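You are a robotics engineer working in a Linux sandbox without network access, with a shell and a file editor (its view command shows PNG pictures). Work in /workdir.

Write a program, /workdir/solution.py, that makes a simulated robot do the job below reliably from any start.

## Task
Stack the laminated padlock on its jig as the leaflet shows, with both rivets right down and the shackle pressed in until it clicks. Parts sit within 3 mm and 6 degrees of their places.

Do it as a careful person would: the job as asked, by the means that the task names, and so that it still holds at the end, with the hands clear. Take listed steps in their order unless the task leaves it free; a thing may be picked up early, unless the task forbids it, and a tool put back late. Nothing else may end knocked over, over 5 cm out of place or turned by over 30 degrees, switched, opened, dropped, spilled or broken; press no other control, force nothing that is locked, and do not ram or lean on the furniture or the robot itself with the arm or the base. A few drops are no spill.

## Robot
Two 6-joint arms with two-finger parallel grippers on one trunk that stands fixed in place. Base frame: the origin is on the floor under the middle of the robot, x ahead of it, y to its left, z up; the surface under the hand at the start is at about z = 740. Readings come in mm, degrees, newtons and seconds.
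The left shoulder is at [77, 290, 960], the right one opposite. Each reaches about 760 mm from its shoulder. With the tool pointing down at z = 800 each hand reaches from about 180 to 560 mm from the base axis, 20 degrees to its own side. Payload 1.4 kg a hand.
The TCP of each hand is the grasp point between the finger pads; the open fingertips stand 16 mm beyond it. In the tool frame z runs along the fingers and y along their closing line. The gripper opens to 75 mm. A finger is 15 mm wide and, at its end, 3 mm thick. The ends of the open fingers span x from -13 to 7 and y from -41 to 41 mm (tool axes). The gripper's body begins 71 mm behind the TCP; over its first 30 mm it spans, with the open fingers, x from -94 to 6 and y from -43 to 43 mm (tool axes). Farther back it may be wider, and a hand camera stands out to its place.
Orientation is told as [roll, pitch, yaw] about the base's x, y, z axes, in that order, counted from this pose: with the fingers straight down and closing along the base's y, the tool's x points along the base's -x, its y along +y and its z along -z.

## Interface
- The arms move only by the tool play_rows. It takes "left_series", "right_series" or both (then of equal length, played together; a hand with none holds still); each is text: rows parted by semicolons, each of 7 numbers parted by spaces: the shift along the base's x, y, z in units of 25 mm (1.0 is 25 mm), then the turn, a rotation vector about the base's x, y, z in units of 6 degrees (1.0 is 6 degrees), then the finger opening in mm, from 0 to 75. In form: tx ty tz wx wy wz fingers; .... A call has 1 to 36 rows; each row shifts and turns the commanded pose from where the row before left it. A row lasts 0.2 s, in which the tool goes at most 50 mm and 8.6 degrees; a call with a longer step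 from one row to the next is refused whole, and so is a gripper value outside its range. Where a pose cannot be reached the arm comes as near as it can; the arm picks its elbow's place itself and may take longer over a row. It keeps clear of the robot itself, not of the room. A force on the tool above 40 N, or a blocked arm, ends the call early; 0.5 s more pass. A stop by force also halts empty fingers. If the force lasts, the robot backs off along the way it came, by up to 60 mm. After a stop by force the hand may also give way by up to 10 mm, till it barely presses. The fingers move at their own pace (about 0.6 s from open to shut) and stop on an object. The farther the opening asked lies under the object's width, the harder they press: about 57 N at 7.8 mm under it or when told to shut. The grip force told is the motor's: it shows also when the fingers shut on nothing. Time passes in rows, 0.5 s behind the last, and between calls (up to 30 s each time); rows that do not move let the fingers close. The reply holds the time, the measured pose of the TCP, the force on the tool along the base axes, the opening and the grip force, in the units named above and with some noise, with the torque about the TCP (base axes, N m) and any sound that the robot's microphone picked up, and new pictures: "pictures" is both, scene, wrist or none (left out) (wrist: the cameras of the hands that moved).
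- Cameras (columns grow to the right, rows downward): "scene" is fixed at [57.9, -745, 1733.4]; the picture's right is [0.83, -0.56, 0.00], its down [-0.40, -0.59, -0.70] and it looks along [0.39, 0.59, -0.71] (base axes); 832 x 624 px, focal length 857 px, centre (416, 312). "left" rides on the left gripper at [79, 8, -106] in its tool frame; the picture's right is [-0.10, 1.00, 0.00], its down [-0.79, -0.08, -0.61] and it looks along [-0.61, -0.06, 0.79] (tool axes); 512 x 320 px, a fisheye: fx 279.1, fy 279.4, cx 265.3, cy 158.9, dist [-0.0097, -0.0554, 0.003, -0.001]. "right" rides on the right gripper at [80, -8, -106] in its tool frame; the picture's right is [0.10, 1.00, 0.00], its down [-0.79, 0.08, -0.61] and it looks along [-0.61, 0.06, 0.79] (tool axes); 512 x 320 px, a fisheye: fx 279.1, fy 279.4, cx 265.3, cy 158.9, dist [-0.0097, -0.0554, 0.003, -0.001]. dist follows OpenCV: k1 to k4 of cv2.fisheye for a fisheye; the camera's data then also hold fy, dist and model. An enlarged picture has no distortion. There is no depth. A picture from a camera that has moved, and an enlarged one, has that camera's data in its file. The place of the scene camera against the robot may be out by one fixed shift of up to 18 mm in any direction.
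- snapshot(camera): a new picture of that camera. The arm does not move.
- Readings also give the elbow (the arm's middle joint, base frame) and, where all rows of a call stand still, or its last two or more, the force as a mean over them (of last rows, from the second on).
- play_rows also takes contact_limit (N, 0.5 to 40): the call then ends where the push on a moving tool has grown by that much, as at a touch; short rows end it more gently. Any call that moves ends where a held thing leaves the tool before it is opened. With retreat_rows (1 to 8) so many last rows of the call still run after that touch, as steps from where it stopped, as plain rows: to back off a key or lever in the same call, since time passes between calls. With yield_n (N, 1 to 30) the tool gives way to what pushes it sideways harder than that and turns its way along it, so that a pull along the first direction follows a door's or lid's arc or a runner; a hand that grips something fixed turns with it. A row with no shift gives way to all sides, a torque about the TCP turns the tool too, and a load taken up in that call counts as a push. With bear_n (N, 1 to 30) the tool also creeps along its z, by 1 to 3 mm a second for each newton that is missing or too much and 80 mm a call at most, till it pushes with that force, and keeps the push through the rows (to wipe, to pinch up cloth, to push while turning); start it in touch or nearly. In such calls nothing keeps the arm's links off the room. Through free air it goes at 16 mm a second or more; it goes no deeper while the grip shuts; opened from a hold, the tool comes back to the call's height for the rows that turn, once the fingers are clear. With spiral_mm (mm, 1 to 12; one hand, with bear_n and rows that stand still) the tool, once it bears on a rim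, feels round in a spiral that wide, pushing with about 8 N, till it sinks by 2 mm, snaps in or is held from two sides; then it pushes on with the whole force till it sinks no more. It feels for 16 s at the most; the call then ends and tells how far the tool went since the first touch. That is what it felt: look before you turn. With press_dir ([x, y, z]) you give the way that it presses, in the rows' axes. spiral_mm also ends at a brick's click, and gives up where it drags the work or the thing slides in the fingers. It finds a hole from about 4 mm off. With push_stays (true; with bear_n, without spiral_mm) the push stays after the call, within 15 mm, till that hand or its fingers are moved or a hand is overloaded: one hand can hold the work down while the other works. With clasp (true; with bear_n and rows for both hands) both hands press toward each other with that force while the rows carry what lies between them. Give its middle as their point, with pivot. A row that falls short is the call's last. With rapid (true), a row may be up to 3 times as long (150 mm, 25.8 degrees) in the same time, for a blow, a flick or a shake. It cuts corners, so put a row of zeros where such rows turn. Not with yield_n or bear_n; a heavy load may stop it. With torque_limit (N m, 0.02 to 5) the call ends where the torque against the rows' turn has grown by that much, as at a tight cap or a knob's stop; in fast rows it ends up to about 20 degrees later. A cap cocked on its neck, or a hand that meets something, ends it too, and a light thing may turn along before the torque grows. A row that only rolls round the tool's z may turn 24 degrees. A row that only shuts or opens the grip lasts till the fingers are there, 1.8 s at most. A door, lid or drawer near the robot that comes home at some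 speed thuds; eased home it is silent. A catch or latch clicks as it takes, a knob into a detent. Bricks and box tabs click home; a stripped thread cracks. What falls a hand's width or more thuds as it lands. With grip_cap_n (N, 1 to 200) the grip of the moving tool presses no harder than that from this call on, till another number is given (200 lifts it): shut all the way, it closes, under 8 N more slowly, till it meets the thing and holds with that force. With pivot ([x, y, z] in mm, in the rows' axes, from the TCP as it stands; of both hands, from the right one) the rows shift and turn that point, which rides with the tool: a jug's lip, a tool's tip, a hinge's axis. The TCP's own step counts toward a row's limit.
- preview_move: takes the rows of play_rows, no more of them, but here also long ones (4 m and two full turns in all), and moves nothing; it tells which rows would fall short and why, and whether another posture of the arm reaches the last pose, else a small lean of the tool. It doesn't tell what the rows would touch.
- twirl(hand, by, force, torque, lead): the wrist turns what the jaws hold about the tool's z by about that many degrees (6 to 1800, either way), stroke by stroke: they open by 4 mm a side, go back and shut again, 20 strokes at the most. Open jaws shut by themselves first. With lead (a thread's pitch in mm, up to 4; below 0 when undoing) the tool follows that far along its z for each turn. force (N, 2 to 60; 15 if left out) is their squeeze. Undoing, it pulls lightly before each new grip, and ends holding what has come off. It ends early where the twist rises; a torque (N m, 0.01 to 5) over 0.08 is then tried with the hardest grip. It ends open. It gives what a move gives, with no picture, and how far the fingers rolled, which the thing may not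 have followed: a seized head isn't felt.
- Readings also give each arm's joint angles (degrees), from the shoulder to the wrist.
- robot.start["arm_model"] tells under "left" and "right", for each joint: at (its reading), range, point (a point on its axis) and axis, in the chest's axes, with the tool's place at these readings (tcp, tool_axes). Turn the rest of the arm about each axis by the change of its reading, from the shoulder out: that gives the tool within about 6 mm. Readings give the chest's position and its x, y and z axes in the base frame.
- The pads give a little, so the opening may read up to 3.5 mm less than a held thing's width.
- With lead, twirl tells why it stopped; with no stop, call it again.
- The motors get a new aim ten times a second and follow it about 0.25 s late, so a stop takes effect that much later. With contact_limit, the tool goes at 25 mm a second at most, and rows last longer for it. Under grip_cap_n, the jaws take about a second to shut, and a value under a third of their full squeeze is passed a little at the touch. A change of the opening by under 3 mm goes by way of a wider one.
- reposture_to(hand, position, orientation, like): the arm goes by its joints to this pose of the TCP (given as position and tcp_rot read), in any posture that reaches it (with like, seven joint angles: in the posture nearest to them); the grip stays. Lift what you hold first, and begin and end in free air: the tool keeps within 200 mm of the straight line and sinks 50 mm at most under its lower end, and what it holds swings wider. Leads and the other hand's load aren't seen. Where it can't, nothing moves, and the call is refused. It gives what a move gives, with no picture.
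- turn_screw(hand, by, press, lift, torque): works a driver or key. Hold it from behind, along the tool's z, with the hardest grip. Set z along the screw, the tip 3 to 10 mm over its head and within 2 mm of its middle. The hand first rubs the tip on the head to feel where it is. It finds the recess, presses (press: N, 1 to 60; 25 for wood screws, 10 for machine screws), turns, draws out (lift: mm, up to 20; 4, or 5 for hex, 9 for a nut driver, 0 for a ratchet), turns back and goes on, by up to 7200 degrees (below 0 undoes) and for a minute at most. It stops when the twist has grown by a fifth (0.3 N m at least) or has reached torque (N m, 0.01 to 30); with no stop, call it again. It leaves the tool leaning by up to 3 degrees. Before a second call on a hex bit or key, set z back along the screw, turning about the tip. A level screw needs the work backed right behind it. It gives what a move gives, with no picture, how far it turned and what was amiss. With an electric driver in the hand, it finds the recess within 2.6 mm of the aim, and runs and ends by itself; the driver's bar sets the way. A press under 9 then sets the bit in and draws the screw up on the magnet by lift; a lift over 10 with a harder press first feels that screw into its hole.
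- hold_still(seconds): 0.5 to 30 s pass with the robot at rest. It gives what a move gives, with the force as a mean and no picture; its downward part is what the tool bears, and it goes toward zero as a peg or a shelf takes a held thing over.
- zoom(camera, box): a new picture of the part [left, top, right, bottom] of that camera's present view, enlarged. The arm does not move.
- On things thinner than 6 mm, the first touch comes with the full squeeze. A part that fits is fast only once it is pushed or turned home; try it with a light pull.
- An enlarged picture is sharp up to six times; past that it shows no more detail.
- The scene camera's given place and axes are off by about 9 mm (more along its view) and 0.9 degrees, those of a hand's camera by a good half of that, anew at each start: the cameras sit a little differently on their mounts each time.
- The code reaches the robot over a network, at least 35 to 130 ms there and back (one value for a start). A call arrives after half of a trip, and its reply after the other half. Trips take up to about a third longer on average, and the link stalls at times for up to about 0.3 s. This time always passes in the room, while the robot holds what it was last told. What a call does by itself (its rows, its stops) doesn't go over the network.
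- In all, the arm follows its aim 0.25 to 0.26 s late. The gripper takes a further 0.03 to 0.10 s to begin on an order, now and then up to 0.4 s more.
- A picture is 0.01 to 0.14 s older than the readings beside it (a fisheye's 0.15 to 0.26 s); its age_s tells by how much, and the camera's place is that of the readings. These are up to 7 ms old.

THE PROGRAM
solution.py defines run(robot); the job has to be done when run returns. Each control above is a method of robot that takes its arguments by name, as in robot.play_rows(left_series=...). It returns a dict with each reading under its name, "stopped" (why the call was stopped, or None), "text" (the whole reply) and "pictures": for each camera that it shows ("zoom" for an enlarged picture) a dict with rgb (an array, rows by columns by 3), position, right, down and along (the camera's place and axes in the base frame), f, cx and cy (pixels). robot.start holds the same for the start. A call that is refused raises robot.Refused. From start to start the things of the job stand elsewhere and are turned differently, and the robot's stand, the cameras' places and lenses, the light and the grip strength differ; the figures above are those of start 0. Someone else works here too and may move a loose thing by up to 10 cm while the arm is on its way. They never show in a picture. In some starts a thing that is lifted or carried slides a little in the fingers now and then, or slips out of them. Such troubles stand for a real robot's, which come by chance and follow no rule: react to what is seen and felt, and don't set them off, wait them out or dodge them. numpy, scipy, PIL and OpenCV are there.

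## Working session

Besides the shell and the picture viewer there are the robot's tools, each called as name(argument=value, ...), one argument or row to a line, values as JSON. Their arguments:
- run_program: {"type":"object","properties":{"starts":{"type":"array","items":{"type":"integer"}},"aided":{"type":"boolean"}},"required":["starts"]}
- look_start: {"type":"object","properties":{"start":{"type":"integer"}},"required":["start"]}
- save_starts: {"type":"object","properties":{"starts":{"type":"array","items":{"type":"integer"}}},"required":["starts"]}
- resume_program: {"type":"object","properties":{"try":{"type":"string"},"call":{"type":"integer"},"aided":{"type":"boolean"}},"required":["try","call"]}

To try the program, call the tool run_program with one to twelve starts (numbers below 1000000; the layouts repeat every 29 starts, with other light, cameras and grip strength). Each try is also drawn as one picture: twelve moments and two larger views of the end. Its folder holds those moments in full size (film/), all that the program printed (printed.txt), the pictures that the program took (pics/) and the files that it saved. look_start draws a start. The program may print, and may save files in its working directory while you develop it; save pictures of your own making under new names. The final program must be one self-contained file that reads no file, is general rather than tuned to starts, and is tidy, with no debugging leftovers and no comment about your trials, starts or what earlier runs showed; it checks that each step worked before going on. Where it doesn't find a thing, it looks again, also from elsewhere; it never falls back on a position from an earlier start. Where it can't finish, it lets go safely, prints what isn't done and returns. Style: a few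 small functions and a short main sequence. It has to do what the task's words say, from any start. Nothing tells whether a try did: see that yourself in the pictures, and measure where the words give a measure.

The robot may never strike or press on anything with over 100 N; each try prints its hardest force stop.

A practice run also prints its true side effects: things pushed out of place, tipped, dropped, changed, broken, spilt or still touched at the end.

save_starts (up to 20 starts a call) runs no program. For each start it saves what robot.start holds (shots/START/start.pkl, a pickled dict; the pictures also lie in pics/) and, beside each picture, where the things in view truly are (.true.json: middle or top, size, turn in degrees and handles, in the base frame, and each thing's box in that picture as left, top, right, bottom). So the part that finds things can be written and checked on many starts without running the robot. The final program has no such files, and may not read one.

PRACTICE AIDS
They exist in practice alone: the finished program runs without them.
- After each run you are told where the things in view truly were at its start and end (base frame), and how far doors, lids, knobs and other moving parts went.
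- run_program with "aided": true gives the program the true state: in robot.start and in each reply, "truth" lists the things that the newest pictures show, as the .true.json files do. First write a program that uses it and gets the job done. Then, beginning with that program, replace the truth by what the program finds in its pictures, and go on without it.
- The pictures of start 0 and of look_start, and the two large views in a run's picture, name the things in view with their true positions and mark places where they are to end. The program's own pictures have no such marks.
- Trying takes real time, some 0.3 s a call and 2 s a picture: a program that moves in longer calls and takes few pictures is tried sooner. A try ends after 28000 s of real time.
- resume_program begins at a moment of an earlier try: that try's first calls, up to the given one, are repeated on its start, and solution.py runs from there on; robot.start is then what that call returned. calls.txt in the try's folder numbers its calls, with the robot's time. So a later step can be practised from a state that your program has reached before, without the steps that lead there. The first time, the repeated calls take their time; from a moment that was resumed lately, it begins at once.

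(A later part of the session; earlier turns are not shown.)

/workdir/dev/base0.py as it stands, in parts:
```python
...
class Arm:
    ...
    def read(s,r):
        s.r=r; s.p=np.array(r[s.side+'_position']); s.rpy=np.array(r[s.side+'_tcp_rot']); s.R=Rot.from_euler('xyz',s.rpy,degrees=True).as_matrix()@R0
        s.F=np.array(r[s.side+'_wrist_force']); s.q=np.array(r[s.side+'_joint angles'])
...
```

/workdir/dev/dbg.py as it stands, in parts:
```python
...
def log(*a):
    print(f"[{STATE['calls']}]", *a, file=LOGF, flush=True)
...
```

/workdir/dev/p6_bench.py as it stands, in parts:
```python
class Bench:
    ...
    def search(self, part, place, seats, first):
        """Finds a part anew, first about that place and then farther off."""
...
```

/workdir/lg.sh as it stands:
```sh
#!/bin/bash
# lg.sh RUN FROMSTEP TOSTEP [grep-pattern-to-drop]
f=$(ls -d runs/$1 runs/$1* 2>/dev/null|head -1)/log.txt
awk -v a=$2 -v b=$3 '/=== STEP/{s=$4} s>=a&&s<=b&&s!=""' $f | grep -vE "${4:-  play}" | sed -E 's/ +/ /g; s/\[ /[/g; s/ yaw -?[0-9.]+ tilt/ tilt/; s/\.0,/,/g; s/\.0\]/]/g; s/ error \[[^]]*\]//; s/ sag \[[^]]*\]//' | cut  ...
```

```bash
cd /workdir; ./lg.sh 035_start6 10 10 '  play| settle|overlook|sightings|scrutinise| refit' | awk '/direct cost 6/{p=1} p' | sed -n 12,62p | cut -c1-140
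```

```text
[513] locate 0.60 doubt 6.2 [-5.92 -3.96 -13.37 -2.39 -1.17 -0.13] twist 0.079
[514] locate 0.50 doubt 1.2 [-1.21 0.19 0.14 -0.15 -0.24 -0.18] twist 0.078
[514] PIC 175 shackle at [0.52 -0.55 36.44 -1.41 -1.90 -0.44] TRUE [505, -47, 818] tilt 2 z [785, 852]
[516] locate 0.52 doubt 1.5 [-1.24 1.20 -0.80 0.04 0.10 0.16] twist 0.078
[516] PIC 176 shackle at [1.81 2.19 36.46 0.01 -0.81 -0.32] TRUE [507, -45, 818] tilt 0 z [786, 851]
[516] feed 0 gap 0.3 [-1.29 -2.01 -25.26 -0.07 0.81 0.11] lag [-5.82 -7.17 -11.61]
[517] feed 1 gap 0.2 [0.10 -2.51 -25.20 -0.32 0.23 0.24] lag [-6.28 -5.35 -11.10]
[519] locate 0.57 doubt 1.3 [-0.62 0.58 0.06 0.04 -0.09 0.20] twist 0.077
[519] PIC 177 shackle at [0.66 4.09 36.93 0.66 -0.13 -0.12] TRUE [506, -43, 819] tilt 1 z [786, 852]
[519] feed 2 gap 0.7 [0.02 -3.81 -25.73 -0.67 0.08 -0.09] lag [-5.67 -3.55 -7.53]
[520] feed 3 gap 3.1 [-3.19 -6.68 -28.07 -1.55 0.73 -0.25] lag [-2.81 -0.12 -2.40]
[522] locate 0.58 doubt 1.3 [-0.05 0.15 0.11 0.08 -0.04 -0.02] twist 0.077
[522] PIC 178 shackle at [2.60 3.06 36.85 1.06 -0.59 0.16] TRUE [508, -44, 819] tilt 1 z [786, 852]
[522] feed 4 gap 0.6 [-2.00 -2.95 -25.65 -1.10 0.51 -0.37] lag [-2.13 0.46 -4.22]
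[523] feed 5 gap -0.5 [-1.39 -2.84 -24.49 -1.36 0.64 -0.19] lag [-2.08 1.40 -2.42]
[525] locate 0.49 doubt 1.3 [0.86 0.46 0.51 -0.12 0.20 -0.12] twist 0.077
[525] PIC 179 shackle at [2.99 3.22 36.37 1.44 -0.86 -0.10] TRUE [508, -45, 818] tilt 1 z [785, 851]
[525] feed 6 gap 0.2 [-2.37 -3.13 -25.17 -1.50 0.74 -0.11] lag [-1.41 2.39 0.78]
[526] feed 7 gap -0.4 [-2.66 -3.50 -24.58 -1.85 1.07 -0.12] lag [-0.46 3.67 3.08]
[528] locate 0.54 doubt 1.3 [-0.16 0.10 -0.16 0.14 -0.15 -0.00] twist 0.077
[528] PIC 180 shackle at [3.57 3.32 36.02 2.21 -1.80 -0.10] TRUE [508, -45, 818] tilt 2 z [784, 851]
[528] feed 8 gap -0.2 [-2.94 -3.28 -24.82 -2.35 1.62 -0.11] lag [0.40 4.09 6.16]
[529] feed 9 gap -0.6 [-3.04 -3.58 -24.38 -2.45 1.73 -0.09] lag [1.42 5.41 6.07]
[531] locate 0.61 doubt 1.8 [1.43 -1.81 -0.57 -0.18 0.26 -0.25] twist 0.077
[531] PIC 181 shackle at [2.93 1.25 48.93 0.57 -0.11 -0.38] TRUE [508, -46, 831] tilt 1 z [798, 864]
[532] feed 0 gap 12.8 [-3.14 -2.56 -37.84 -0.73 0.26 0.10] lag [-1.36 -2.75 -3.55]
[533] feed 1 gap 9.0 [-0.81 -0.11 -34.00 -0.46 0.14 0.02] lag [-1.67 -3.38 -4.21]
[535] locate 0.64 doubt 1.4 [0.28 -0.18 0.62 -0.02 -0.06 -0.09] twist 0.076
[535] PIC 182 shackle at [0.71 0.80 45.60 0.65 -0.56 -0.19] TRUE [506, -47, 827] tilt 1 z [795, 860]
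[535] feed 2 gap 9.4 [-0.30 -0.54 -34.40 -0.69 0.51 -0.02] lag [-2.15 -3.09 -1.14]
[536] feed 3 gap 8.2 [-0.35 -0.87 -33.20 -0.64 0.50 -0.04] lag [-2.09 -2.68 1.16]
[538] locate 0.61 doubt 1.5 [0.14 -0.31 0.46 -0.01 -0.00 -0.03] twist 0.076
[538] PIC 183 shackle at [-1.01 -0.92 38.52 -0.20 0.07 -0.39] TRUE [504, -48, 820] tilt 1 z [788, 853]
[538] feed 4 gap 2.3 [1.27 1.32 -27.32 0.21 -0.05 0.18] lag [-3.76 -3.55 -1.62]
[539] feed 5 gap 1.7 [0.69 0.87 -26.73 0.21 0.14 0.06] lag [-4.11 -3.94 -1.68]
[541] locate 0.60 doubt 1.3 [-0.34 0.16 -0.15 0.10 0.02 0.05] twist 0.076
[541] PIC 184 shackle at [-0.82 -0.74 37.14 -0.11 0.07 -0.22] TRUE [504, -48, 819] tilt 1 z [786, 852]
[541] feed 6 gap 0.9 [1.10 1.13 -25.94 0.12 -0.06 0.01] lag [-4.64 -4.84 -1.73]
[542] feed 7 gap -2.5 [-0.47 -0.85 -22.49 0.17 -0.06 0.09] lag [-3.98 -4.00 -2.17]
[544] locate 0.51 doubt 1.4 [-0.71 -0.14 0.08 -0.04 -0.20 -0.03] twist 0.075
[544] PIC 185 shackle at [0.95 1.28 34.19 -0.10 -0.41 -0.27] TRUE [507, -46, 816] tilt 1 z [783, 849]
[544] feed 8 gap -2.0 [-0.50 -1.03 -22.99 0.06 0.42 0.06] lag [-2.84 -2.76 1.27]
[545] feed 9 gap -4.3 [-0.84 -0.78 -20.68 0.01 0.52 0.07] lag [-1.99 -1.81 1.93]
[546] locate 0.56 doubt 1.3 [-0.70 0.20 0.11 0.04 -0.05 -0.01] twist 0.075
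[546] PIC 186 shackle at [1.14 1.29 32.45 -0.11 -0.75 -0.29] TRUE [507, -46, 814] tilt 1 z [782, 847]
[546] feed 0 gap 6.5 [-0.68 -1.06 -21.25 0.04 0.75 0.08] lag [-1.55 -1.85 2.32]
[547] feed 1 gap 3.9 [-0.42 -0.39 -18.63 0.04 0.65 0.09] lag [-1.62 -1.72 2.23]
[549] locate 0.57 doubt 1.4 [-0.58 1.31 -0.02 -0.02 -0.02 0.11] twist 0.075
[549] PIC 187 shackle at [0.28 0.70 29.14 -0.13 -0.68 -0.32] TRUE [506, -46, 811] tilt 1 z [778, 844]
[549] feed 2 gap 3.2 [0.12 -0.39 -17.94 0.07 0.69 0.11] lag [-1.58 -2.69 3.54]
[550] feed 3 gap 1.9 [-0.06 -0.63 -16.63 0.13 0.70 0.19] lag [-1.73 -2.07 3.95]
```

```bash
cd /workdir; ./lg.sh 035_start6 10 10 '  play| settle|overlook|sightings|scrutinise| refit|locate' | awk '/direct cost 6/{p=1} p' | sed -n 41,62p | cut -c1-120; echo ...;  ./lg.sh 035_start22 10 10 '  play| settle|overlook|sightings|scrutinise| refit|locate' | awk '/direct cost 7/{p=1} p' | sed -n 8,50p | cut -c1-120
```

```text
[549] PIC 187 shackle at [0.28 0.70 29.14 -0.13 -0.68 -0.32] TRUE [506, -46, 811] tilt 1 z [778, 844]
[549] feed 2 gap 3.2 [0.12 -0.39 -17.94 0.07 0.69 0.11] lag [-1.58 -2.69 3.54]
[550] feed 3 gap 1.9 [-0.06 -0.63 -16.63 0.13 0.70 0.19] lag [-1.73 -2.07 3.95]
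[552] PIC 188 shackle at [0.32 0.65 26.59 0.16 -0.41 -0.05] TRUE [507, -47, 808] tilt 1 z [776, 841]
[552] feed 4 gap 0.7 [0.08 -0.35 -15.39 -0.20 0.39 -0.16] lag [-1.61 -2.32 3.54]
[553] feed 5 gap -0.1 [-0.07 -0.69 -14.62 -0.25 0.40 -0.14] lag [-1.56 -1.65 5.77]
[555] PIC 189 shackle at [1.43 1.04 26.45 0.32 -0.62 -0.11] TRUE [508, -46, 808] tilt 1 z [776, 841]
[555] feed 6 gap 0.6 [-0.99 -0.83 -15.25 -0.37 0.59 -0.10] lag [-0.59 -0.93 8.76]
[556] feed 7 gap 0.5 [-1.32 -1.23 -15.22 -0.52 0.80 -0.07] lag [0.73 0.28 11.67]
[558] PIC 190 shackle at [2.37 1.03 26.38 0.43 -1.27 -0.20] TRUE [508, -46, 808] tilt 1 z [775, 841]
[558] feed 8 gap 0.5 [-1.94 -0.90 -15.18 -0.53 1.23 -0.01] lag [1.95 0.83 13.58]
[559] feed 9 gap 0.2 [-1.82 -1.44 -14.94 -0.68 1.44 0.02] lag [3.07 1.91 13.28]
[561] PIC 191 shackle at [2.65 1.01 26.37 0.56 -1.91 -0.20] TRUE [508, -47, 808] tilt 1 z [775, 841]
[561] feed 10 gap 0.5 [-2.22 -0.90 -15.17 -0.71 1.86 -0.01] lag [4.18 2.36 13.77]
[562] feed 11 gap 0.1 [-2.06 -1.18 -14.78 -0.71 1.86 -0.01] lag [5.44 3.21 13.38]
[564] PIC 192 shackle at [1.51 2.35 51.10 0.28 0.96 -0.32] TRUE [507, -45, 833] tilt 2 z [800, 866]
[565] feed 0 gap 15.9 [-3.28 -4.44 -40.89 -0.83 0.47 0.11] lag [-1.66 -0.26 -2.28]
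[566] feed 1 gap 11.4 [-0.55 -0.90 -36.42 -0.51 0.25 0.12] lag [-2.37 -0.61 -3.54]
[567] feed 2 gap 11.4 [-1.62 -0.43 -36.37 -0.45 0.45 0.08] lag [-1.19 -0.70 -0.12]
[568] feed 3 gap 9.3 [-0.51 -0.51 -34.27 -0.51 0.44 0.00] lag [-1.34 -0.48 1.24]
[570] PIC 193 shackle at [0.44 -1.28 43.79 0.30 -0.23 -0.22] TRUE [506, -49, 826] tilt 1 z [793, 858]
[570] feed 4 gap 7.6 [-1.00 1.56 -32.59 -0.31 0.21 0.01] lag [-1.56 -1.13 1.86]
...
[449] PIC 157 shackle at [-6.98 -7.41 40.05 -0.78 1.42 -0.56] TRUE [501, -54, 822] tilt 2 z [789, 855]
[449] feed 0 gap 3.8 [6.83 7.58 -28.85 0.79 -1.41 0.62] lag [-3.66 -3.07 -2.69]
[450] feed 1 gap 4.9 [-1.02 1.05 -29.88 -0.20 -0.11 0.62] lag [-0.83 -2.19 -1.31]
[452] PIC 158 shackle at [2.39 1.55 42.92 0.35 -0.79 -0.46] TRUE [508, -46, 825] tilt 0 z [792, 858]
[452] feed 2 gap 6.7 [-2.52 -1.41 -31.72 -0.35 0.79 0.52] lag [0.26 -1.15 2.12]
[453] feed 3 gap 4.5 [-0.85 -1.17 -29.53 -0.20 0.48 0.38] lag [0.34 -0.36 1.09]
[455] PIC 159 shackle at [0.07 1.04 40.66 0.14 -0.38 -0.21] TRUE [506, -46, 823] tilt 0 z [790, 855]
[455] feed 4 gap 4.5 [-0.21 -0.89 -29.46 -0.14 0.38 0.28] lag [0.38 -0.29 2.78]
[456] feed 5 gap 2.3 [0.52 -0.53 -27.34 -0.04 0.07 -0.05] lag [-0.08 -0.04 2.71]
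[458] PIC 160 shackle at [-1.49 1.28 38.21 0.05 0.20 0.22] TRUE [505, -46, 820] tilt 1 z [788, 853]
[458] feed 6 gap 2.0 [1.36 -1.13 -27.01 -0.05 -0.20 -0.16] lag [-0.48 -0.14 3.36]
[459] feed 7 gap 1.0 [0.96 -0.98 -25.97 -0.05 -0.20 -0.16] lag [-0.97 0.45 2.97]
[461] PIC 161 shackle at [-0.45 0.86 36.65 0.23 0.07 0.33] TRUE [506, -47, 818] tilt 1 z [785, 851]
[461] feed 8 gap 0.4 [0.31 -0.71 -25.45 -0.23 -0.08 -0.27] lag [-1.57 0.83 4.14]
[462] feed 9 gap -4.1 [-0.72 0.21 -20.88 -0.22 -0.07 0.03] lag [-0.94 0.80 2.57]
[463] PIC 162 shackle at [0.09 -0.40 31.93 0.11 -0.05 0.09] TRUE [507, -48, 814] tilt 1 z [781, 846]
[463] feed 0 gap 6.0 [-0.22 0.55 -20.73 -0.11 0.04 -0.02] lag [-1.03 0.64 3.14]
[464] feed 1 gap 3.7 [-0.61 0.09 -18.35 -0.11 0.04 -0.02] lag [-0.50 0.67 3.90]
[466] PIC 163 shackle at [0.32 -0.34 28.10 0.06 -0.36 -0.01] TRUE [507, -48, 810] tilt 1 z [777, 842]
[466] feed 2 gap 2.2 [-0.46 0.49 -16.90 -0.06 0.36 0.08] lag [-0.39 0.95 4.38]
[467] feed 3 gap 0.1 [-0.37 0.28 -14.81 -0.06 0.26 0.08] lag [-0.21 0.80 3.39]
[469] PIC 164 shackle at [1.32 0.31 26.57 0.30 -0.29 0.02] TRUE [508, -47, 808] tilt 1 z [776, 841]
[469] feed 4 gap 0.7 [-1.46 -0.17 -15.37 -0.30 0.29 0.05] lag [0.83 0.97 6.61]
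[470] feed 5 gap -0.0 [-2.08 -1.32 -14.66 -0.40 0.69 0.18] lag [2.64 2.26 8.79]
[472] PIC 165 shackle at [2.94 0.59 26.27 0.45 -1.20 -0.20] TRUE [509, -47, 808] tilt 0 z [776, 841]
[472] feed 6 gap 0.4 [-3.07 -0.45 -15.07 -0.46 1.19 0.27] lag [3.91 2.24 12.17]
[473] feed 7 gap -0.3 [-3.67 -0.19 -14.43 -0.46 1.69 -0.04] lag [5.63 2.18 13.52]
[475] PIC 166 shackle at [3.21 0.65 26.28 0.51 -1.99 0.09] TRUE [508, -47, 808] tilt 1 z [775, 841]
[475] feed 8 gap 0.4 [-3.34 -0.50 -15.08 -0.52 1.98 -0.03] lag [6.21 3.32 14.23]
[476] feed 9 gap -0.3 [-3.58 -0.43 -14.36 -0.67 2.29 0.02] lag [7.71 3.36 13.42]
[478] PIC 167 shackle at [3.43 0.67 26.27 0.71 -2.58 0.01] TRUE [508, -47, 808] tilt 1 z [775, 841]
[478] feed 10 gap 0.4 [-3.56 -0.53 -15.07 -0.72 2.58 0.05] lag [8.57 3.84 14.12]
[480] PIC 168 shackle at [-5.53 -3.73 49.65 -0.74 1.99 -0.55] TRUE [501, -51, 831] tilt 3 z [799, 864]
[481] feed 0 gap 11.8 [2.13 1.43 -36.77 -0.24 -0.29 0.41] lag [-0.37 0.64 2.71]
[482] feed 1 gap 5.7 [2.67 2.58 -30.69 0.08 -0.59 0.41] lag [-2.00 -1.29 0.28]
[484] PIC 169 shackle at [-1.47 -1.54 41.30 -0.20 0.12 -0.10] TRUE [504, -49, 823] tilt 1 z [790, 856]
[484] feed 2 gap 5.1 [1.33 1.69 -30.10 0.20 -0.12 0.16] lag [-2.49 -1.71 -0.02]
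[485] feed 3 gap 1.8 [1.85 1.89 -26.84 0.36 -0.32 0.11] lag [-3.72 -2.87 -2.14]
[487] PIC 170 shackle at [-1.81 -1.39 38.00 -0.32 0.36 0.06] TRUE [505, -48, 820] tilt 1 z [787, 852]
[487] feed 4 gap 1.8 [1.67 1.55 -26.80 0.32 -0.35 0.00] lag [-3.96 -3.20 -1.82]
[488] feed 5 gap 1.6 [0.04 0.15 -26.65 0.05 -0.05 -0.01] lag [-3.57 -2.96 -1.45]
[490] PIC 171 shackle at [-0.42 -0.20 36.42 -0.09 -0.02 0.19] TRUE [506, -47, 818] tilt 1 z [785, 851]
[490] feed 6 gap 0.2 [0.28 0.35 -25.22 0.09 0.02 -0.12] lag [-3.81 -3.38 -1.56]
```

```bash
cd /workdir; python - <<'EOF'
import re
for run in ['035_start6','035_start10','035_start16','035_start20','035_start22','035_start24','033_start10','033_start6','033_start15','033_start19']:
    L=open(f'runs/{run}/log.txt').read().split('=== STEP 10')[1].split('\n'); out=[];cur=None
    for l in L:
        if ' plan ' in l: cur=[]; out.append((re.search(r'(direct|rough).*own lean (\d+)',l).groups(),cur))
        m=re.search(r'PIC \d+ shackle at \[(.*?)\] TRUE .* yaw (\S+) tilt',l)
        if m and cur is not None:
            v=list(map(float,m[1].split()))
            if abs(v[0])<6 and abs(v[1])<6 and 30<v[2]<46: cur.append(((float(m[2])+180)%180-90,v[5]))
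        if 'SOUND snap' in l: cur.append('S')
        m=re.search(r'gripped \S+ \[(.*?)\]',l)
    for k,c in out:
        v=[x for x in c if x!='S']
        if v: print(run,k,'true yaw',[int(a) for a,b in v[:8]],'seen %.1f'%(sum(b for a,b in v)/len(v)),'S' if 'S' in c else '')
EOF
```

```text
035_start6 ('direct', '55') true yaw [3, 4, 4, 4, 4, 4, 4, 4] seen -0.2 
035_start6 ('direct', '55') true yaw [0, 0, 0, 0] seen -0.3 S
035_start10 ('direct', '55') true yaw [7, 7, 6, 6, 6, 6, 6, 6] seen 0.3 
035_start10 ('direct', '55') true yaw [6, 6, 6, 6, 6, 6, 6, 6] seen 0.1 
035_start10 ('direct', '55') true yaw [4, 4, 4, 4, 5, 5, 5, 5] seen 0.1 
035_start10 ('direct', '55') true yaw [6, 7, 6, 6, 6, 6, 6, 6] seen 0.2 
035_start10 ('direct', '55') true yaw [5, 6, 6, 6, 6, 6, 6, 6] seen 0.1 
035_start16 ('direct', '55') true yaw [0, 0, 0, 0, 0, 0, 0] seen 0.2 S
035_start20 ('direct', '55') true yaw [4, 4, 4, 4, 4, 4, 4, 4] seen -0.0 
035_start20 ('direct', '55') true yaw [3, 3, 3, 3, 3, 3, 3, 3] seen -0.1 S
035_start22 ('direct', '55') true yaw [5, 5, 5, 6, 5, 5, 5, 5] seen 0.0 
035_start22 ('direct', '55') true yaw [4, 4, 4, 4, 4, 5, 5, 4] seen 0.1 
035_start22 ('direct', '55') true yaw [3, 4, 5, 5, 5, 5, 5, 4] seen -0.0 
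035_start24 ('direct', '55') true yaw [3, 3, 3, 3, 4, 4, 4] seen 0.1 S
033_start10 ('direct', '55') true yaw [4, 4, 4, 4, 5, 5, 5, 5] seen -0.2 
033_start10 ('direct', '55') true yaw [4, 5, 5, 5, 5, 5, 5, 5] seen -0.1 
033_start6 ('direct', '55') true yaw [3, 4, 3, 4, 4, 4, 4, 4] seen -0.2 
033_start6 ('direct', '55') true yaw [3, 4, 4, 4, 4, 4, 4, 4] seen -0.2 
033_start15 ('direct', '55') true yaw [0, 0, 0, 0, 0, 0, 0, 0] seen -0.3 S
033_start19 ('direct', '55') true yaw [3, 3, 3, 3, 3, 3, 3, 4] seen -0.0 S
```

```bash
cd /workdir; for s in 10 16 22; do ./lg.sh 035_start$s 10 10 '  play|sightings|scrutinise' | awk '/direct cost [67]/{p=1} p' | sed -n 1,22p | grep -E "locate|overlook|settle|gripped" | head -9 | cut -c1-110; echo; done; grep -A3 "direct cost 7" runs/035_start10/log.txt | head -0; ./lg.sh 035_start10 10 10 | awk '/direct cost 7/{p=1} p' | grep PIC | head -6 | cut -c1-60
```

```text
[454] locate 0.79 doubt 6.2 [3.04 3.80 -2.11 1.82 0.47 0.61] twist 0.024
[454] PIC 163 overlook
[455] locate 0.00 doubt 1.2 [0.00 0.00 0.00 0.00 0.00 0.00] twist 0.023
[456] settle 1 [0.14 0.35 -0.27 0.22 0.10 0.18] drift [-0.48 1.82 0.64 -0.28 -0.19 0.38]
[457] locate 0.00 doubt 2.1 [0.00 0.00 0.00 0.00 0.00 0.00] twist 0.023
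[462] settle 4 [1.02 0.43 1.57 -0.06 1.38 -0.39] drift [-1.78 1.03 -1.60 -0.18 0.08 0.14]
[463] locate 0.00 doubt 2.6 [0.00 0.00 0.00 0.00 0.00 0.00] twist 0.023
[468] settle 4 [0.79 1.21 1.58 -0.00 1.22 -0.27] drift [-2.91 -0.92 -3.49 -0.37 0.27 -0.11]
[469] locate 0.00 doubt 2.6 [0.00 0.00 0.00 0.00 0.00 0.00] twist 0.023

[770] locate 0.77 doubt 6.2 [2.85 -2.12 1.72 -0.14 -1.77 0.49] twist -0.029
[770] PIC 357 overlook
[771] locate 0.00 doubt 1.2 [0.00 0.00 0.00 0.00 0.00 0.00] twist -0.028
[774] settle 3 [0.38 -1.16 1.39 1.29 -0.38 0.28] drift [-0.50 1.19 -1.26 -0.10 0.19 0.27]
[775] locate 0.00 doubt 2.1 [0.00 0.00 0.00 0.00 0.00 0.00] twist -0.028
[780] settle 4 [-0.07 0.31 0.44 2.17 -0.24 0.58] drift [-0.47 0.93 -1.58 -0.26 0.09 0.23]
[781] locate 0.00 doubt 2.7 [0.00 0.00 0.00 0.00 0.00 0.00] twist -0.028
[786] settle 4 [0.34 0.44 0.82 2.02 -0.47 0.53] drift [-1.06 0.66 -2.03 -0.50 0.06 0.23]
[787] locate 0.00 doubt 2.7 [0.00 0.00 0.00 0.00 0.00 0.00] twist -0.028

[423] locate 0.78 doubt 6.2 [2.85 -4.86 -0.86 -0.73 -0.29 -0.56] twist 0.004
[423] PIC 150 overlook
[424] locate 0.00 doubt 1.2 [0.00 0.00 0.00 0.00 0.00 0.00] twist 0.005
[425] settle 1 [0.32 0.41 1.60 0.52 -0.02 0.30] drift [0.25 -0.45 0.20 -0.16 -0.12 0.25]
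[426] locate 0.00 doubt 2.1 [0.00 0.00 0.00 0.00 0.00 0.00] twist 0.005
[431] settle 4 [1.38 1.42 2.45 1.35 0.52 0.14] drift [-2.01 -2.19 -2.36 -0.21 0.39 0.02]
[432] locate 0.00 doubt 2.6 [0.00 0.00 0.00 0.00 0.00 0.00] twist 0.005
[437] settle 4 [1.10 1.53 2.25 1.19 0.31 0.40] drift [-3.79 -4.68 -4.87 -0.26 0.78 -0.43]
[438] locate 0.00 doubt 2.6 [0.00 0.00 0.00 0.00 0.00 0.00] twist 0.005

[454] PIC 163 overlook
[455] PIC 164 shackle at [-128.82 -139.12 -4.05 -79.13 58.91
[457] PIC 165 shackle at [-128.71 -139.25 -5.66 -79.04 56.24
[463] PIC 166 shackle at [-128.61 -140.49 -5.66 -78.84 56.42
[469] PIC 167 shackle at [-128.14 -140.68 -5.66 -78.85 56.42
[478] PIC 168 overlook
```

```bash
cd /workdir; grep "=== STEP" runs/035_start16/log.txt | awk '{printf "%s:%s(%s) ", $4,$6,$1}'; echo; ./lg.sh 035_start16 0 8 '  play| settle|overlook|sightings|scrutinise| refit|feed| locate| at \[' | awk '/TROUBLE/{p=1} p' | awk '{if ($2=="PIC" && $6+0<0.36) next; print}' | head -50 | cut -c1-150
```

```text
0:37([24]) 1:42([62]) 2:49([115]) 3:53([151]) 4:57([188]) 5:69([252]) 6:73([277]) 7:75([306]) 8:1968([648]) 9:1971([679]) 10:1975([718]) 
[201] TROUBLE stopped in row 12 (left hand): the held thing left the tool; the commanded pose is now the measured one
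[211] PIC 81 core plate 0.72 [524.43 -5.32 754.82] tilt 16 TRUE [528, 2, 755] tilt 165 z [745, 765]
[211] plan core plate right direct cost 8.1 own lean 39 tool [25.00 -7.17 61.03] open 75.0 foot -1.3
[230] gripped 63.0 [-0.61 0.90 -0.09 -1.12 1.55 0.21]
[252] seated True [0.37 0.22 0.33 -0.05 0.08 0.17]
[252] === STEP 5 cpu 69 t 268.0 313.4
[252] plan latch plate left direct cost 1.7 own lean 35 tool [35.00 -0.68 -2.37] open 75.0 foot -1.0
[261] gripped 63.0 [-1.15 0.12 -0.42 0.24 -0.39 -0.34]
[277] seated True [0.05 -0.38 0.33 -0.06 -0.00 -0.02]
[277] === STEP 6 cpu 73 t 347.5 318.0
[277] plan locking bar right direct cost 0.7 own lean 24 tool [25.00 -0.52 -5.88] open 33.9 foot 1.2
[290] gripped 21.5 [-0.51 -0.26 0.63 -0.21 0.18 0.59]
[306] seated True [0.32 -0.60 0.71 0.06 -0.07 -0.15]
[306] === STEP 7 cpu 75 t 355.6 385.8
[306] plan shackle plate left direct cost 1.7 own lean 35 tool [35.00 -0.76 -2.37] open 75.0 foot -1.0
[319] gripped 62.8 [-0.72 -0.60 -0.82 0.30 0.17 -0.27]
[320] TROUBLE stopped in row 10 (left hand): the held thing left the tool; the commanded pose is now the measured one
[489] PIC 228 shackle plate 0.48 [489.12 -39.33 784.19] tilt 0 TRUE [492, -34, 783] tilt 0 z [781, 786]
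[534] PIC 260 shackle plate 0.45 [488.80 -39.36 784.19] tilt 0 TRUE [492, -34, 783] tilt 0 z [781, 786]
[537] PIC 263 shackle plate 0.41 [488.37 -38.93 784.40] tilt 0 TRUE [492, -34, 783] tilt 0 z [781, 786]
[544] PIC 269 shackle plate 0.46 [488.80 -39.50 784.41] tilt 1 TRUE [492, -34, 783] tilt 0 z [781, 786]
[547] PIC 272 shackle plate 0.47 [488.66 -39.26 784.38] tilt 1 TRUE [492, -34, 783] tilt 0 z [781, 786]
[577] PIC 296 shackle plate 0.50 [488.55 -39.13 784.40] tilt 0 TRUE [492, -34, 783] tilt 0 z [781, 786]
[579] plan shackle plate left direct cost 15.5 own lean 45 tool [45.00 -0.24 -9.54] open 75.0 foot 0.5
[593] gripped 63.0 [-0.99 -0.24 -0.90 0.64 -0.67 -0.37]
[648] seated True [0.28 0.38 0.27 -0.13 -0.03 0.23]
[648] === STEP 8 cpu 1968 t 1892.2 1824.8
[648] plan rivet right direct cost 0.1 own lean 20 tool [20.00 -0.02 -1.61] open 19.2 foot 29.0
[661] gripped 6.9 [0.31 0.30 -0.57 0.19 -0.53 0.16]
[679] seated True [-0.12 -0.40 -0.32 0.13 -0.04 -0.00]
```

```bash
cd /workdir && ls && cat build.sh && wc -l dev/*.py && cat dev/p7_work.py
```

```text
__pycache__
build.sh
cal3.py
cal4.py
calib.py
dev
ed.py
er.py
ev.py
ev2.py
fb.py
fe.py
fs.py
gp.py
hb.py
hs.py
jd.py
jd2.py
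jd3.py
jd4.py
kin.py
lg.sh
lib.py
mv.py
mvd.py
old
pics
plot.py
rec.py
replay.py
runs
sc1.py
shots
show.py
sl.py
sl2.py
solution.py
st.py
start0
t1.py
t10.py
t11.py
t12.py
t13.py
t14.py
t15.py
t16.py
t17.py
t18.py
t19.py
t2.py
t20.py
t21.py
t22.py
t23.py
t23b.py
t24.py
t25.py
t26.py
t27.py
t3.py
t4.py
t5.py
t6.py
t7.py
t8.py
t9.py
v.py
v2.py
#!/bin/bash
# build.sh [STOP] [RESUME]  -> development build;  build.sh final -> clean build
cd /workdir
P="dev/p0_head.py dev/p1_geom.py dev/p2_fit.py dev/p3_shapes.py dev/p4_hand.py dev/p5_spot.py dev/p6_bench.py dev/p7_work.py"
if [ "$1" = final ]; then cat $P | grep -v '#D$' > solution.py
else (cat $P dev/draw.py; echo "STOP, RESUME, DROPS = ${1:-99}, '${2:-}', [${DROPS:-}]"; cat dev/dbg.py) > solution.py; fi
python -m py_compile solution.py && wc -l solution.py
   45 dev/base0.py
   83 dev/dbg.py
   11 dev/draw.py
   22 dev/e1.py
   20 dev/e2.py
   14 dev/e3.py
   30 dev/e4.py
   13 dev/e5.py
   27 dev/e6.py
   45 dev/e7.py
   17 dev/e8.py
   46 dev/e9.py
   30 dev/jbase.py
   44 dev/p0_head.py
  150 dev/p1_geom.py
  177 dev/p2_fit.py
  225 dev/p3_shapes.py
  184 dev/p4_hand.py
  120 dev/p5_spot.py
  184 dev/p6_bench.py
  294 dev/p7_work.py
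 1781 total


# ---------------------------------------------------------------- handling the parts

class Step:
    """A part and its seat: at the place at on the thing guide.

    mouths are the heights over the seat at which its legs begin to go in, depth how far below that they are surely in, drop the height
    from which it may be let go, foot that of the fingertips over its base, and lean the most that they may lean against it.
    spoilt lists the tool's poses at which a grip has failed."""

    def __init__(self, part, guide, at, mouths, depth, drop, foot, lean, clicks=False):
        self.part, self.guide, self.at, self.clicks, self.spoilt = part, guide, at, clicks, []
        self.mouths, self.mouth, self.depth, self.drop, self.foot, self.lean = mouths, mouths[0], depth, drop, foot, lean

    def seat(self):
        return pose(apply(self.guide.T, self.at), turn('z', yaw_of(self.guide.T)))

    def height(self):
        return between(self.seat(), self.part.T)[2]

    def tool(self, hand, height):
        return raised(self.seat(), height) @ inv(hand.hold)


def leaflet(bench):
    """The steps of the leaflet, in its order."""
    plates = [Step(plate, bench.jig, (0, 0, PEDESTAL + 5 * k), [PIN_TIPS - PEDESTAL - 5 * k], 2.8, 2, -1, 46) for k, plate in enumerate(bench.plates)]
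    first, second, shackle, cylinder, bar = bench.smalls
    core, latch, cover = [bench.plates[k] for k in (1, 4, 5)]
    return [*plates[:2], Step(cylinder, core, (0, 0, 0), [5], 2.5, .5, 7, 42), *plates[2:5],
            Step(bar, latch, (0, 0, 0), [5], 2.2, 1.5, 1.2, 46), plates[5],
            Step(first, cover, (-9.5, 25, -25), [30], 3.5, 2, 29, 57), Step(second, cover, (9.5, -25, -25), [30], 3.5, 2, 29, 57),
            Step(shackle, cover, (0, 0, -20), [25, 14.7], 3.5, 1, 34, 57, clicks=True)]


def grasp_pose(point, yaw, roll, lean, under):
    """The tool's pose with the point between its pads, and its fingertips so far under it."""
    T, corner = tool_at((0, 0, 0), 0, lean), np.copysign(6, lean)
    T[:3, 3] = [-corner * np.interp(abs(lean), [0, 20, 45], [1, .35, 0]), 0, -under] - apply(T, (corner, 0, 16))
    return pose(point, turn('z', yaw) @ turn('x', roll)) @ T


def pinches(step):
    """The point, closing line and width of each pinch on a part; with the part's pose, if that line is its y."""
    part = step.part
    for spin in range(0, 360, 10 if part.round else 180):
        T = part.T @ pose(R=turn('z', spin))
        yield apply(T, (0, 0, step.foot + 3.5)), T[:3, 1], part.length, T
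    for (point, along, width), side in itertools.product(part.necks, (1, -1)):
        yield apply(part.T, point), side * unit(np.cross(part.T[:3, :3] @ along, (.01, 0, 1))), width, None


def grasps(step):
    """The ways to close on a part: cost, whether it can go to its seat from there, its pose, the tool's pose, and the width."""
    for point, line, width, T in pinches(step):
        yaw, roll = np.degrees([np.arctan2(-line[0], line[1]), np.arctan2(line[2], norm(line[:2]))])
        for lean, under in itertools.product(range(-35, 50, 5), (3.5, 2)) if abs(yaw) < 130 and abs(roll) < 40 else ():
            tool = grasp_pose(point, yaw, roll, lean, under)
            own = 90 if T is None else np.degrees(np.arctan2(tool[:3, 2] @ T[:3, 0], -tool[:3, 2] @ T[:3, 2]))
            direct, topple = bool(3 < own < step.lean), np.clip(abs(own - 5) - 45, 0, 25) / 5 * step.part.squat
            cost = abs(own - 20) / 10 if direct else 14 + abs(lean - 15) / 20 + topple + 3 * (T is None)
            cost += 7 * sum(norm(tool[:3, 3] - U[:3, 3]) < 20 and abs(tool[:3, 1] @ U[:3, 1]) > .9 for U in step.spoilt[1:])
            yield cost + abs(yaw) / 30 + abs(roll) / 6 + (3.5 - under) / 2, direct, T if direct else step.part.T, tool, width


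def crowding(solids, points):
    """A cost that grows as the points come near the solids; close over them counts less than close beside."""
    under, beside = [min(solid.gap(points + [0, 0, up]).min() for solid in solids) for up in (0, 3.5)]
    return 2 * max(0, 4 - beside) + 6 * max(0, .5 - under) if under > -2.5 else np.inf


def plan_grasp(bench, step):
    """The hand, grasp and opening that are best in reach and keep clearest of the part's neighbours."""
    part, least, plan = step.part, np.inf, None
    solids = [prism(rectangle(2000, 2000), 0, TABLE), *bench.surroundings(), *bodies_of(bench.near(part.T[:3, 3], 130, part))]
    for cost, direct, T, tool, width in sorted(grasps(step), key=lambda grasp: grasp[0]):
        if cost < least:
            cost, opening = min((cost + extra + crowding(solids, apply(tool, gripper_cloud(width + slack))), width + slack)
                                for extra, slack in ((0, 11), (1, 6)))
        way = sweep(tool, step.seat() @ inv(T) @ tool) if direct and cost < least else [tool]
        for hand in (bench.left, bench.right):
            total = cost + 3 * (hand is not bench.side_of(T[:3, 3]))
            for k, share in ((0, 1), (-1, direct), (len(way) // 2, direct / 5)):
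                total += share * hand.strain(way[k]) if share and total < least else 0
            if total < least:
                least, plan = total, (hand, direct, T, inv(T) @ tool, min(opening, 75), width)
    require(plan, f'the {part.name} cannot be gripped where it is')
    log('plan', part.name, plan[0].side, 'direct' if plan[1] else 'rough', 'cost %.1f' % least, 'own lean %.0f' % tilt_of(plan[3]), 'tool', Rot.from_matrix((plan[2] @ plan[3])[:3, :3] @ DOWN).as_euler('yxz', degrees=True) * [-1, 1, 1], 'open %.1f' % plan[4], 'foot %.1f' % apply(plan[3], (6, 0, 16))[2])  #D
    return plan


def pick(bench, step):
    """Steers the open fingers down about a part and grips it."""
    part = step.part
    hand, direct, planned, grasp, hand.grip, width = plan_grasp(bench, step)
    part.respin(planned)
    clear = part.corners()[:, 2].max() - apply(part.T @ grasp, gripper_cloud(width))[:, 2].min()
    bench.travel(bench.make_room(hand), raised(part.T @ grasp, clear + 25))
    bench.overlook(hand, part.T[:3, 3], 130 if part.astray() else 60, part)
    for height, within in ((clear + 6, 2.), (0, .7), (0, .7), (0, .7)):
        bench.watch_part(hand, part)
        require(norm(between(planned, part.T)[3:]) < 15, f'the {part.name} has moved')
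        if hand.miss(part.T @ grasp) < 1:
            break
        hand.settle(raised(part.T @ grasp, height), within)
    hold = inv(hand.T) @ part.T
    hand.fingers_to(0)
    log('gripped', hand.opening, between(part.T @ grasp, hand.T))  #D
    if not -4.5 < hand.opening - width < 1.5:
        step.spoilt.append(hand.T)
        raise Trouble(f'the {part.name} was not gripped')
    hand.part, hand.source, hand.tries = part, part.T[:3, 3], 2 * direct
    hand.hold = hand.taken = moved(hold, np.eye(6)[1] * -apply(hold @ grasp, (0, 0, 13))[1])


def let_go(hand, press=0):
    """Eases the arm till it aims only press mm too low, opens the fingers and draws them up."""
    hand.go(raised(hand.T, -press), pace=8., free=False)
    hand.part = None
    hand.fingers_to(hand.grip or min(hand.opening + 10, 75))
    hand.go(raised(hand.T, 25), pace=8.)


def rests(hand):
    """The ways to put the held part down so that a better grasp is open: cost and the tool's pose from the spot."""
    part = hand.part
    for yaw, lean in itertools.product(range(-120, 121, 10), range(-30, 55, 6)):
        tool = tool_at((0, 0, 0), yaw, lean)
        T = tool @ hand.hold
        upright = angle_between(T[:3, 2], (0, 0, 1))
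        askew = angle_between(T[:3, 2], turn('z', -100 * hand.sign)[:, 0]) + 30 if part.lying else upright + abs((yaw_of(T) + 90) % 180 - 90) / 2
        askew = upright if part.squat and upright < 30 else askew
        lowest = np.vstack([part.corners(T), apply(tool, gripper_cloud(part.length))])[:, 2].min()
        yield askew / 4 + abs(lean - 15) / 30 + abs(yaw) / 100, pose(-np.array([*apply(T, part.middle)[:2], lowest - 1])) @ tool


def lay_down(bench, hand):
    """Lays the part in the fingers on the free table before the boards."""
    (near, _, table), _ = bench.extent()
    spots, least, plan = apply(bench.jig.T, [(near - 55, y * hand.sign + 40, table) for y in (150, 90, 210)]), np.inf, None
    for (cost, tool), spot in itertools.product(sorted(rests(hand), key=lambda rest: rest[0]), spots):
        cost += hand.strain(pose(spot) @ tool) if cost < least else 0
        if cost < least:
            least, plan = cost - .5, (spot, pose(spot) @ tool)
    require(plan, f'there is no place for the {hand.part.name}')
    spot, goal = plan
    log('lay down', hand.part.name, 'cost %.1f' % least, spot, Rot.from_matrix(goal[:3, :3] @ DOWN).as_euler('yxz', degrees=True) * [-1, 1, 1], 'part tilt %.0f' % tilt_of(goal @ hand.hold))  #D
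    bench.travel(hand, raised(goal, 20))
    bench.overlook(hand, spot, 130, hand.part)
    hand.settle(goal, 1.5)
    let_go(hand)


def feed(bench, hand, step, mouth, bias):
    """Lowers the part in small steps, steering it toward its seat; tells whether it went into the mouth."""
    part, free, touches = step.part, None, 0
    for k in range(30):
        if k % 2 == 0 and step.height() < mouth + 9:
            bench.watch_jig(hand, part)
        miss, gap = offset(part.T, step.seat()) + np.eye(6)[0] * bias, step.height() - mouth
        log(' feed', k, 'gap %.1f' % gap, miss, 'lag', offset(hand.aim, hand.read)[:3])  #D
        if gap < -step.depth or touches > 6:
            break
        if gap > 1.2 or free is None:
            free = hand.aim[2, 3] - gap
            hand.shift(np.r_[.7 * miss[:2], -np.clip(gap / 2 - norm(miss[:2]) + .7, .6, 3.5), .5 * miss[3:]], part.T)
        else:
            touches += 1
            side = unit(miss[:2]) * np.clip(1.2 * norm(miss[:2]), 0, 1.5)
            hand.shift(np.r_[side, -np.clip(hand.aim[2, 3] - free + 10, 0, 3), 0, 0, .5 * miss[5]], part.T)
    return gap < -step.depth and norm(miss[:2]) < 3 + abs(bias)


def sink(hand, step):
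    """Takes a part that has gone in down to its seat; tells whether it got near enough to drop home."""
    drop = step.drop + max(0, step.foot - 1 - apply(inv(hand.hold), (6, 0, 16))[2])
    for _ in range(3):
        if step.height() > drop + 1:
            hand.go(step.tool(hand, max(drop - 1, step.height() - 15)), pace=6., free=False)
    for _ in range(4):
        if step.height() > drop + 1:
            hand.shift(np.r_[offset(step.part.T, step.seat())[:2], -3, 0, 0, 0], step.part.T)
    log('release at', between(step.seat(), step.part.T))  #D
    return step.height() < min(drop + 6, step.mouth - step.depth)


def snap(hand, step):
    """Presses the shackle down, harder step by step, till it clicks."""
    for _ in range(16):
        if not hand.clicked():
            hand.shift(np.r_[.3 * offset(step.part.T, step.seat())[:2], -2.5, 0, 0, 0], hand.T)
    return hand.clicked()


def insert(bench, hand, step):
    """Lines the part up over its seat and takes it home; where it lands on the rim, it is lifted and set on again."""
    hand.tries -= 1
    if step.clicks and norm(offset(step.part.T, step.seat())[:3]) < 8 and snap(hand, step):
        return let_go(hand, 4)
    sabotage(bench, hand, step)  #D
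    bench.travel(hand, step.tool(hand, step.mouth + 25))
    bench.overlook(hand, bench.jig.T[:3, 3], 60, step.part)
    for attempt, bias in enumerate([0, 0, -.8, .8, 0, 1.6, -1.6, 2.4]):
        if attempt:
            hand.go(step.tool(hand, step.mouth + 22), pace=10.)
        bench.watch_jig(hand, step.part)
        hand.go(step.tool(hand, step.mouth + 13), pace=8.)
        if all(feed(bench, hand, step, mouth, bias) for mouth in step.mouths) and sink(hand, step) and (not step.clicks or snap(hand, step)):
            return let_go(hand, 4 * step.clicks)
    raise Trouble(f'the {step.part.name} does not go in')


def check_seat(bench, hand, step):
    """Looks from above whether the part lies right down in its seat; in doubt, also from another side."""
    part, seat = step.part, step.seat()
    for yaw in (0, -20 * hand.sign):
        part.T = seat
        bench.travel(hand, tool_at(apply(seat, (0, 0, max(part.top, step.mouth) + 36)), yaw, 30))
        seen = bench.watch_seat(hand, part, step.guide)
        log('seated', seen, between(seat, part.T))  #D
        if seen and abs(step.height()) < 2 and tilt_of(part.T) < 8 and (hand.clicked() or not step.clicks):
            part.T = pose([*part.T[:2, 3], seat[2, 3]], turn('z', yaw_of(part.T)))
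            return bench.stack.append(part)
    raise Trouble(f'the {part.name} is not right down')


def recover(bench, hand, step, attempt):
    """After trouble, a part that is not fit to stay in the fingers is laid down, and one that is not in them is looked for."""
    hand.fingers_to(hand.grip)
    if not hand.part or hand.opening < 1.5:
        place = (step.part.T[:3, 3] + hand.source) / 2 if hand.part else step.part.T[:3, 3]
        let_go(hand)
    elif not hand.tries:
        lay_down(bench, hand)
        place = step.part.T[:3, 3]
    else:
        return
    hand.grip = 75
    seats = [raised(step.seat(), height) for height in np.arange(0, step.mouth + 6, 10)]
    bench.search(step.part, place, seats if norm((step.part.T - step.seat())[:2, 3]) < 25 else [], attempt - 1)


def fit_part(bench, step):
    """Takes a part to its seat, and tries anew after trouble."""
    for attempt in range(12):
        try:
            if attempt:
                recover(bench, bench.hand, step, attempt)
            if not bench.hand.part:
                pick(bench, step)
            if bench.hand.tries:
                insert(bench, bench.hand, step)
                return check_seat(bench, bench.hand, step)
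        except Trouble as trouble:
            log('TROUBLE', trouble)  #D
            print(f'Trying again: {trouble}.')
    raise Failure(f'the {step.part.name} could not be fitted')


def prepare(bench):
    """Calibrates both cameras and finds the jig and all parts."""
    for hand in (bench.left, bench.right):
        hand.calibrate()
    bench.survey(bench.left, bench.plate_tray, bench.plates)
    bench.survey(bench.make_room(bench.right), bench.parts_tray, bench.smalls)


def withdraw(bench):
    """Lays down what is still held and takes both hands clear."""
    for hand in (bench.left, bench.right):
        try:
            if hand.part:
                lay_down(bench, hand)
            elif not hand.grip:
                let_go(hand)
            bench.park(hand)
        except Trouble as trouble:
            print(f'The {hand.side} hand stays where it is: {trouble}.')
            hand.fingers_to(75)


def run(robot):
    bench = Bench(robot)
    steps = leaflet(bench)
    try:
        prepare(bench)
        for step in steps:
            if checkpoint(bench, steps.index(step)): continue  #D
            fit_part(bench, step)
    except (Trouble, Failure, robot.Refused) as reason:
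        log('FAILED', traceback.format_exc())  #D
        print(f'Stopped: {reason}. Not fitted:', ', '.join(step.part.name for step in steps if step.part not in bench.stack))
    withdraw(bench)
```

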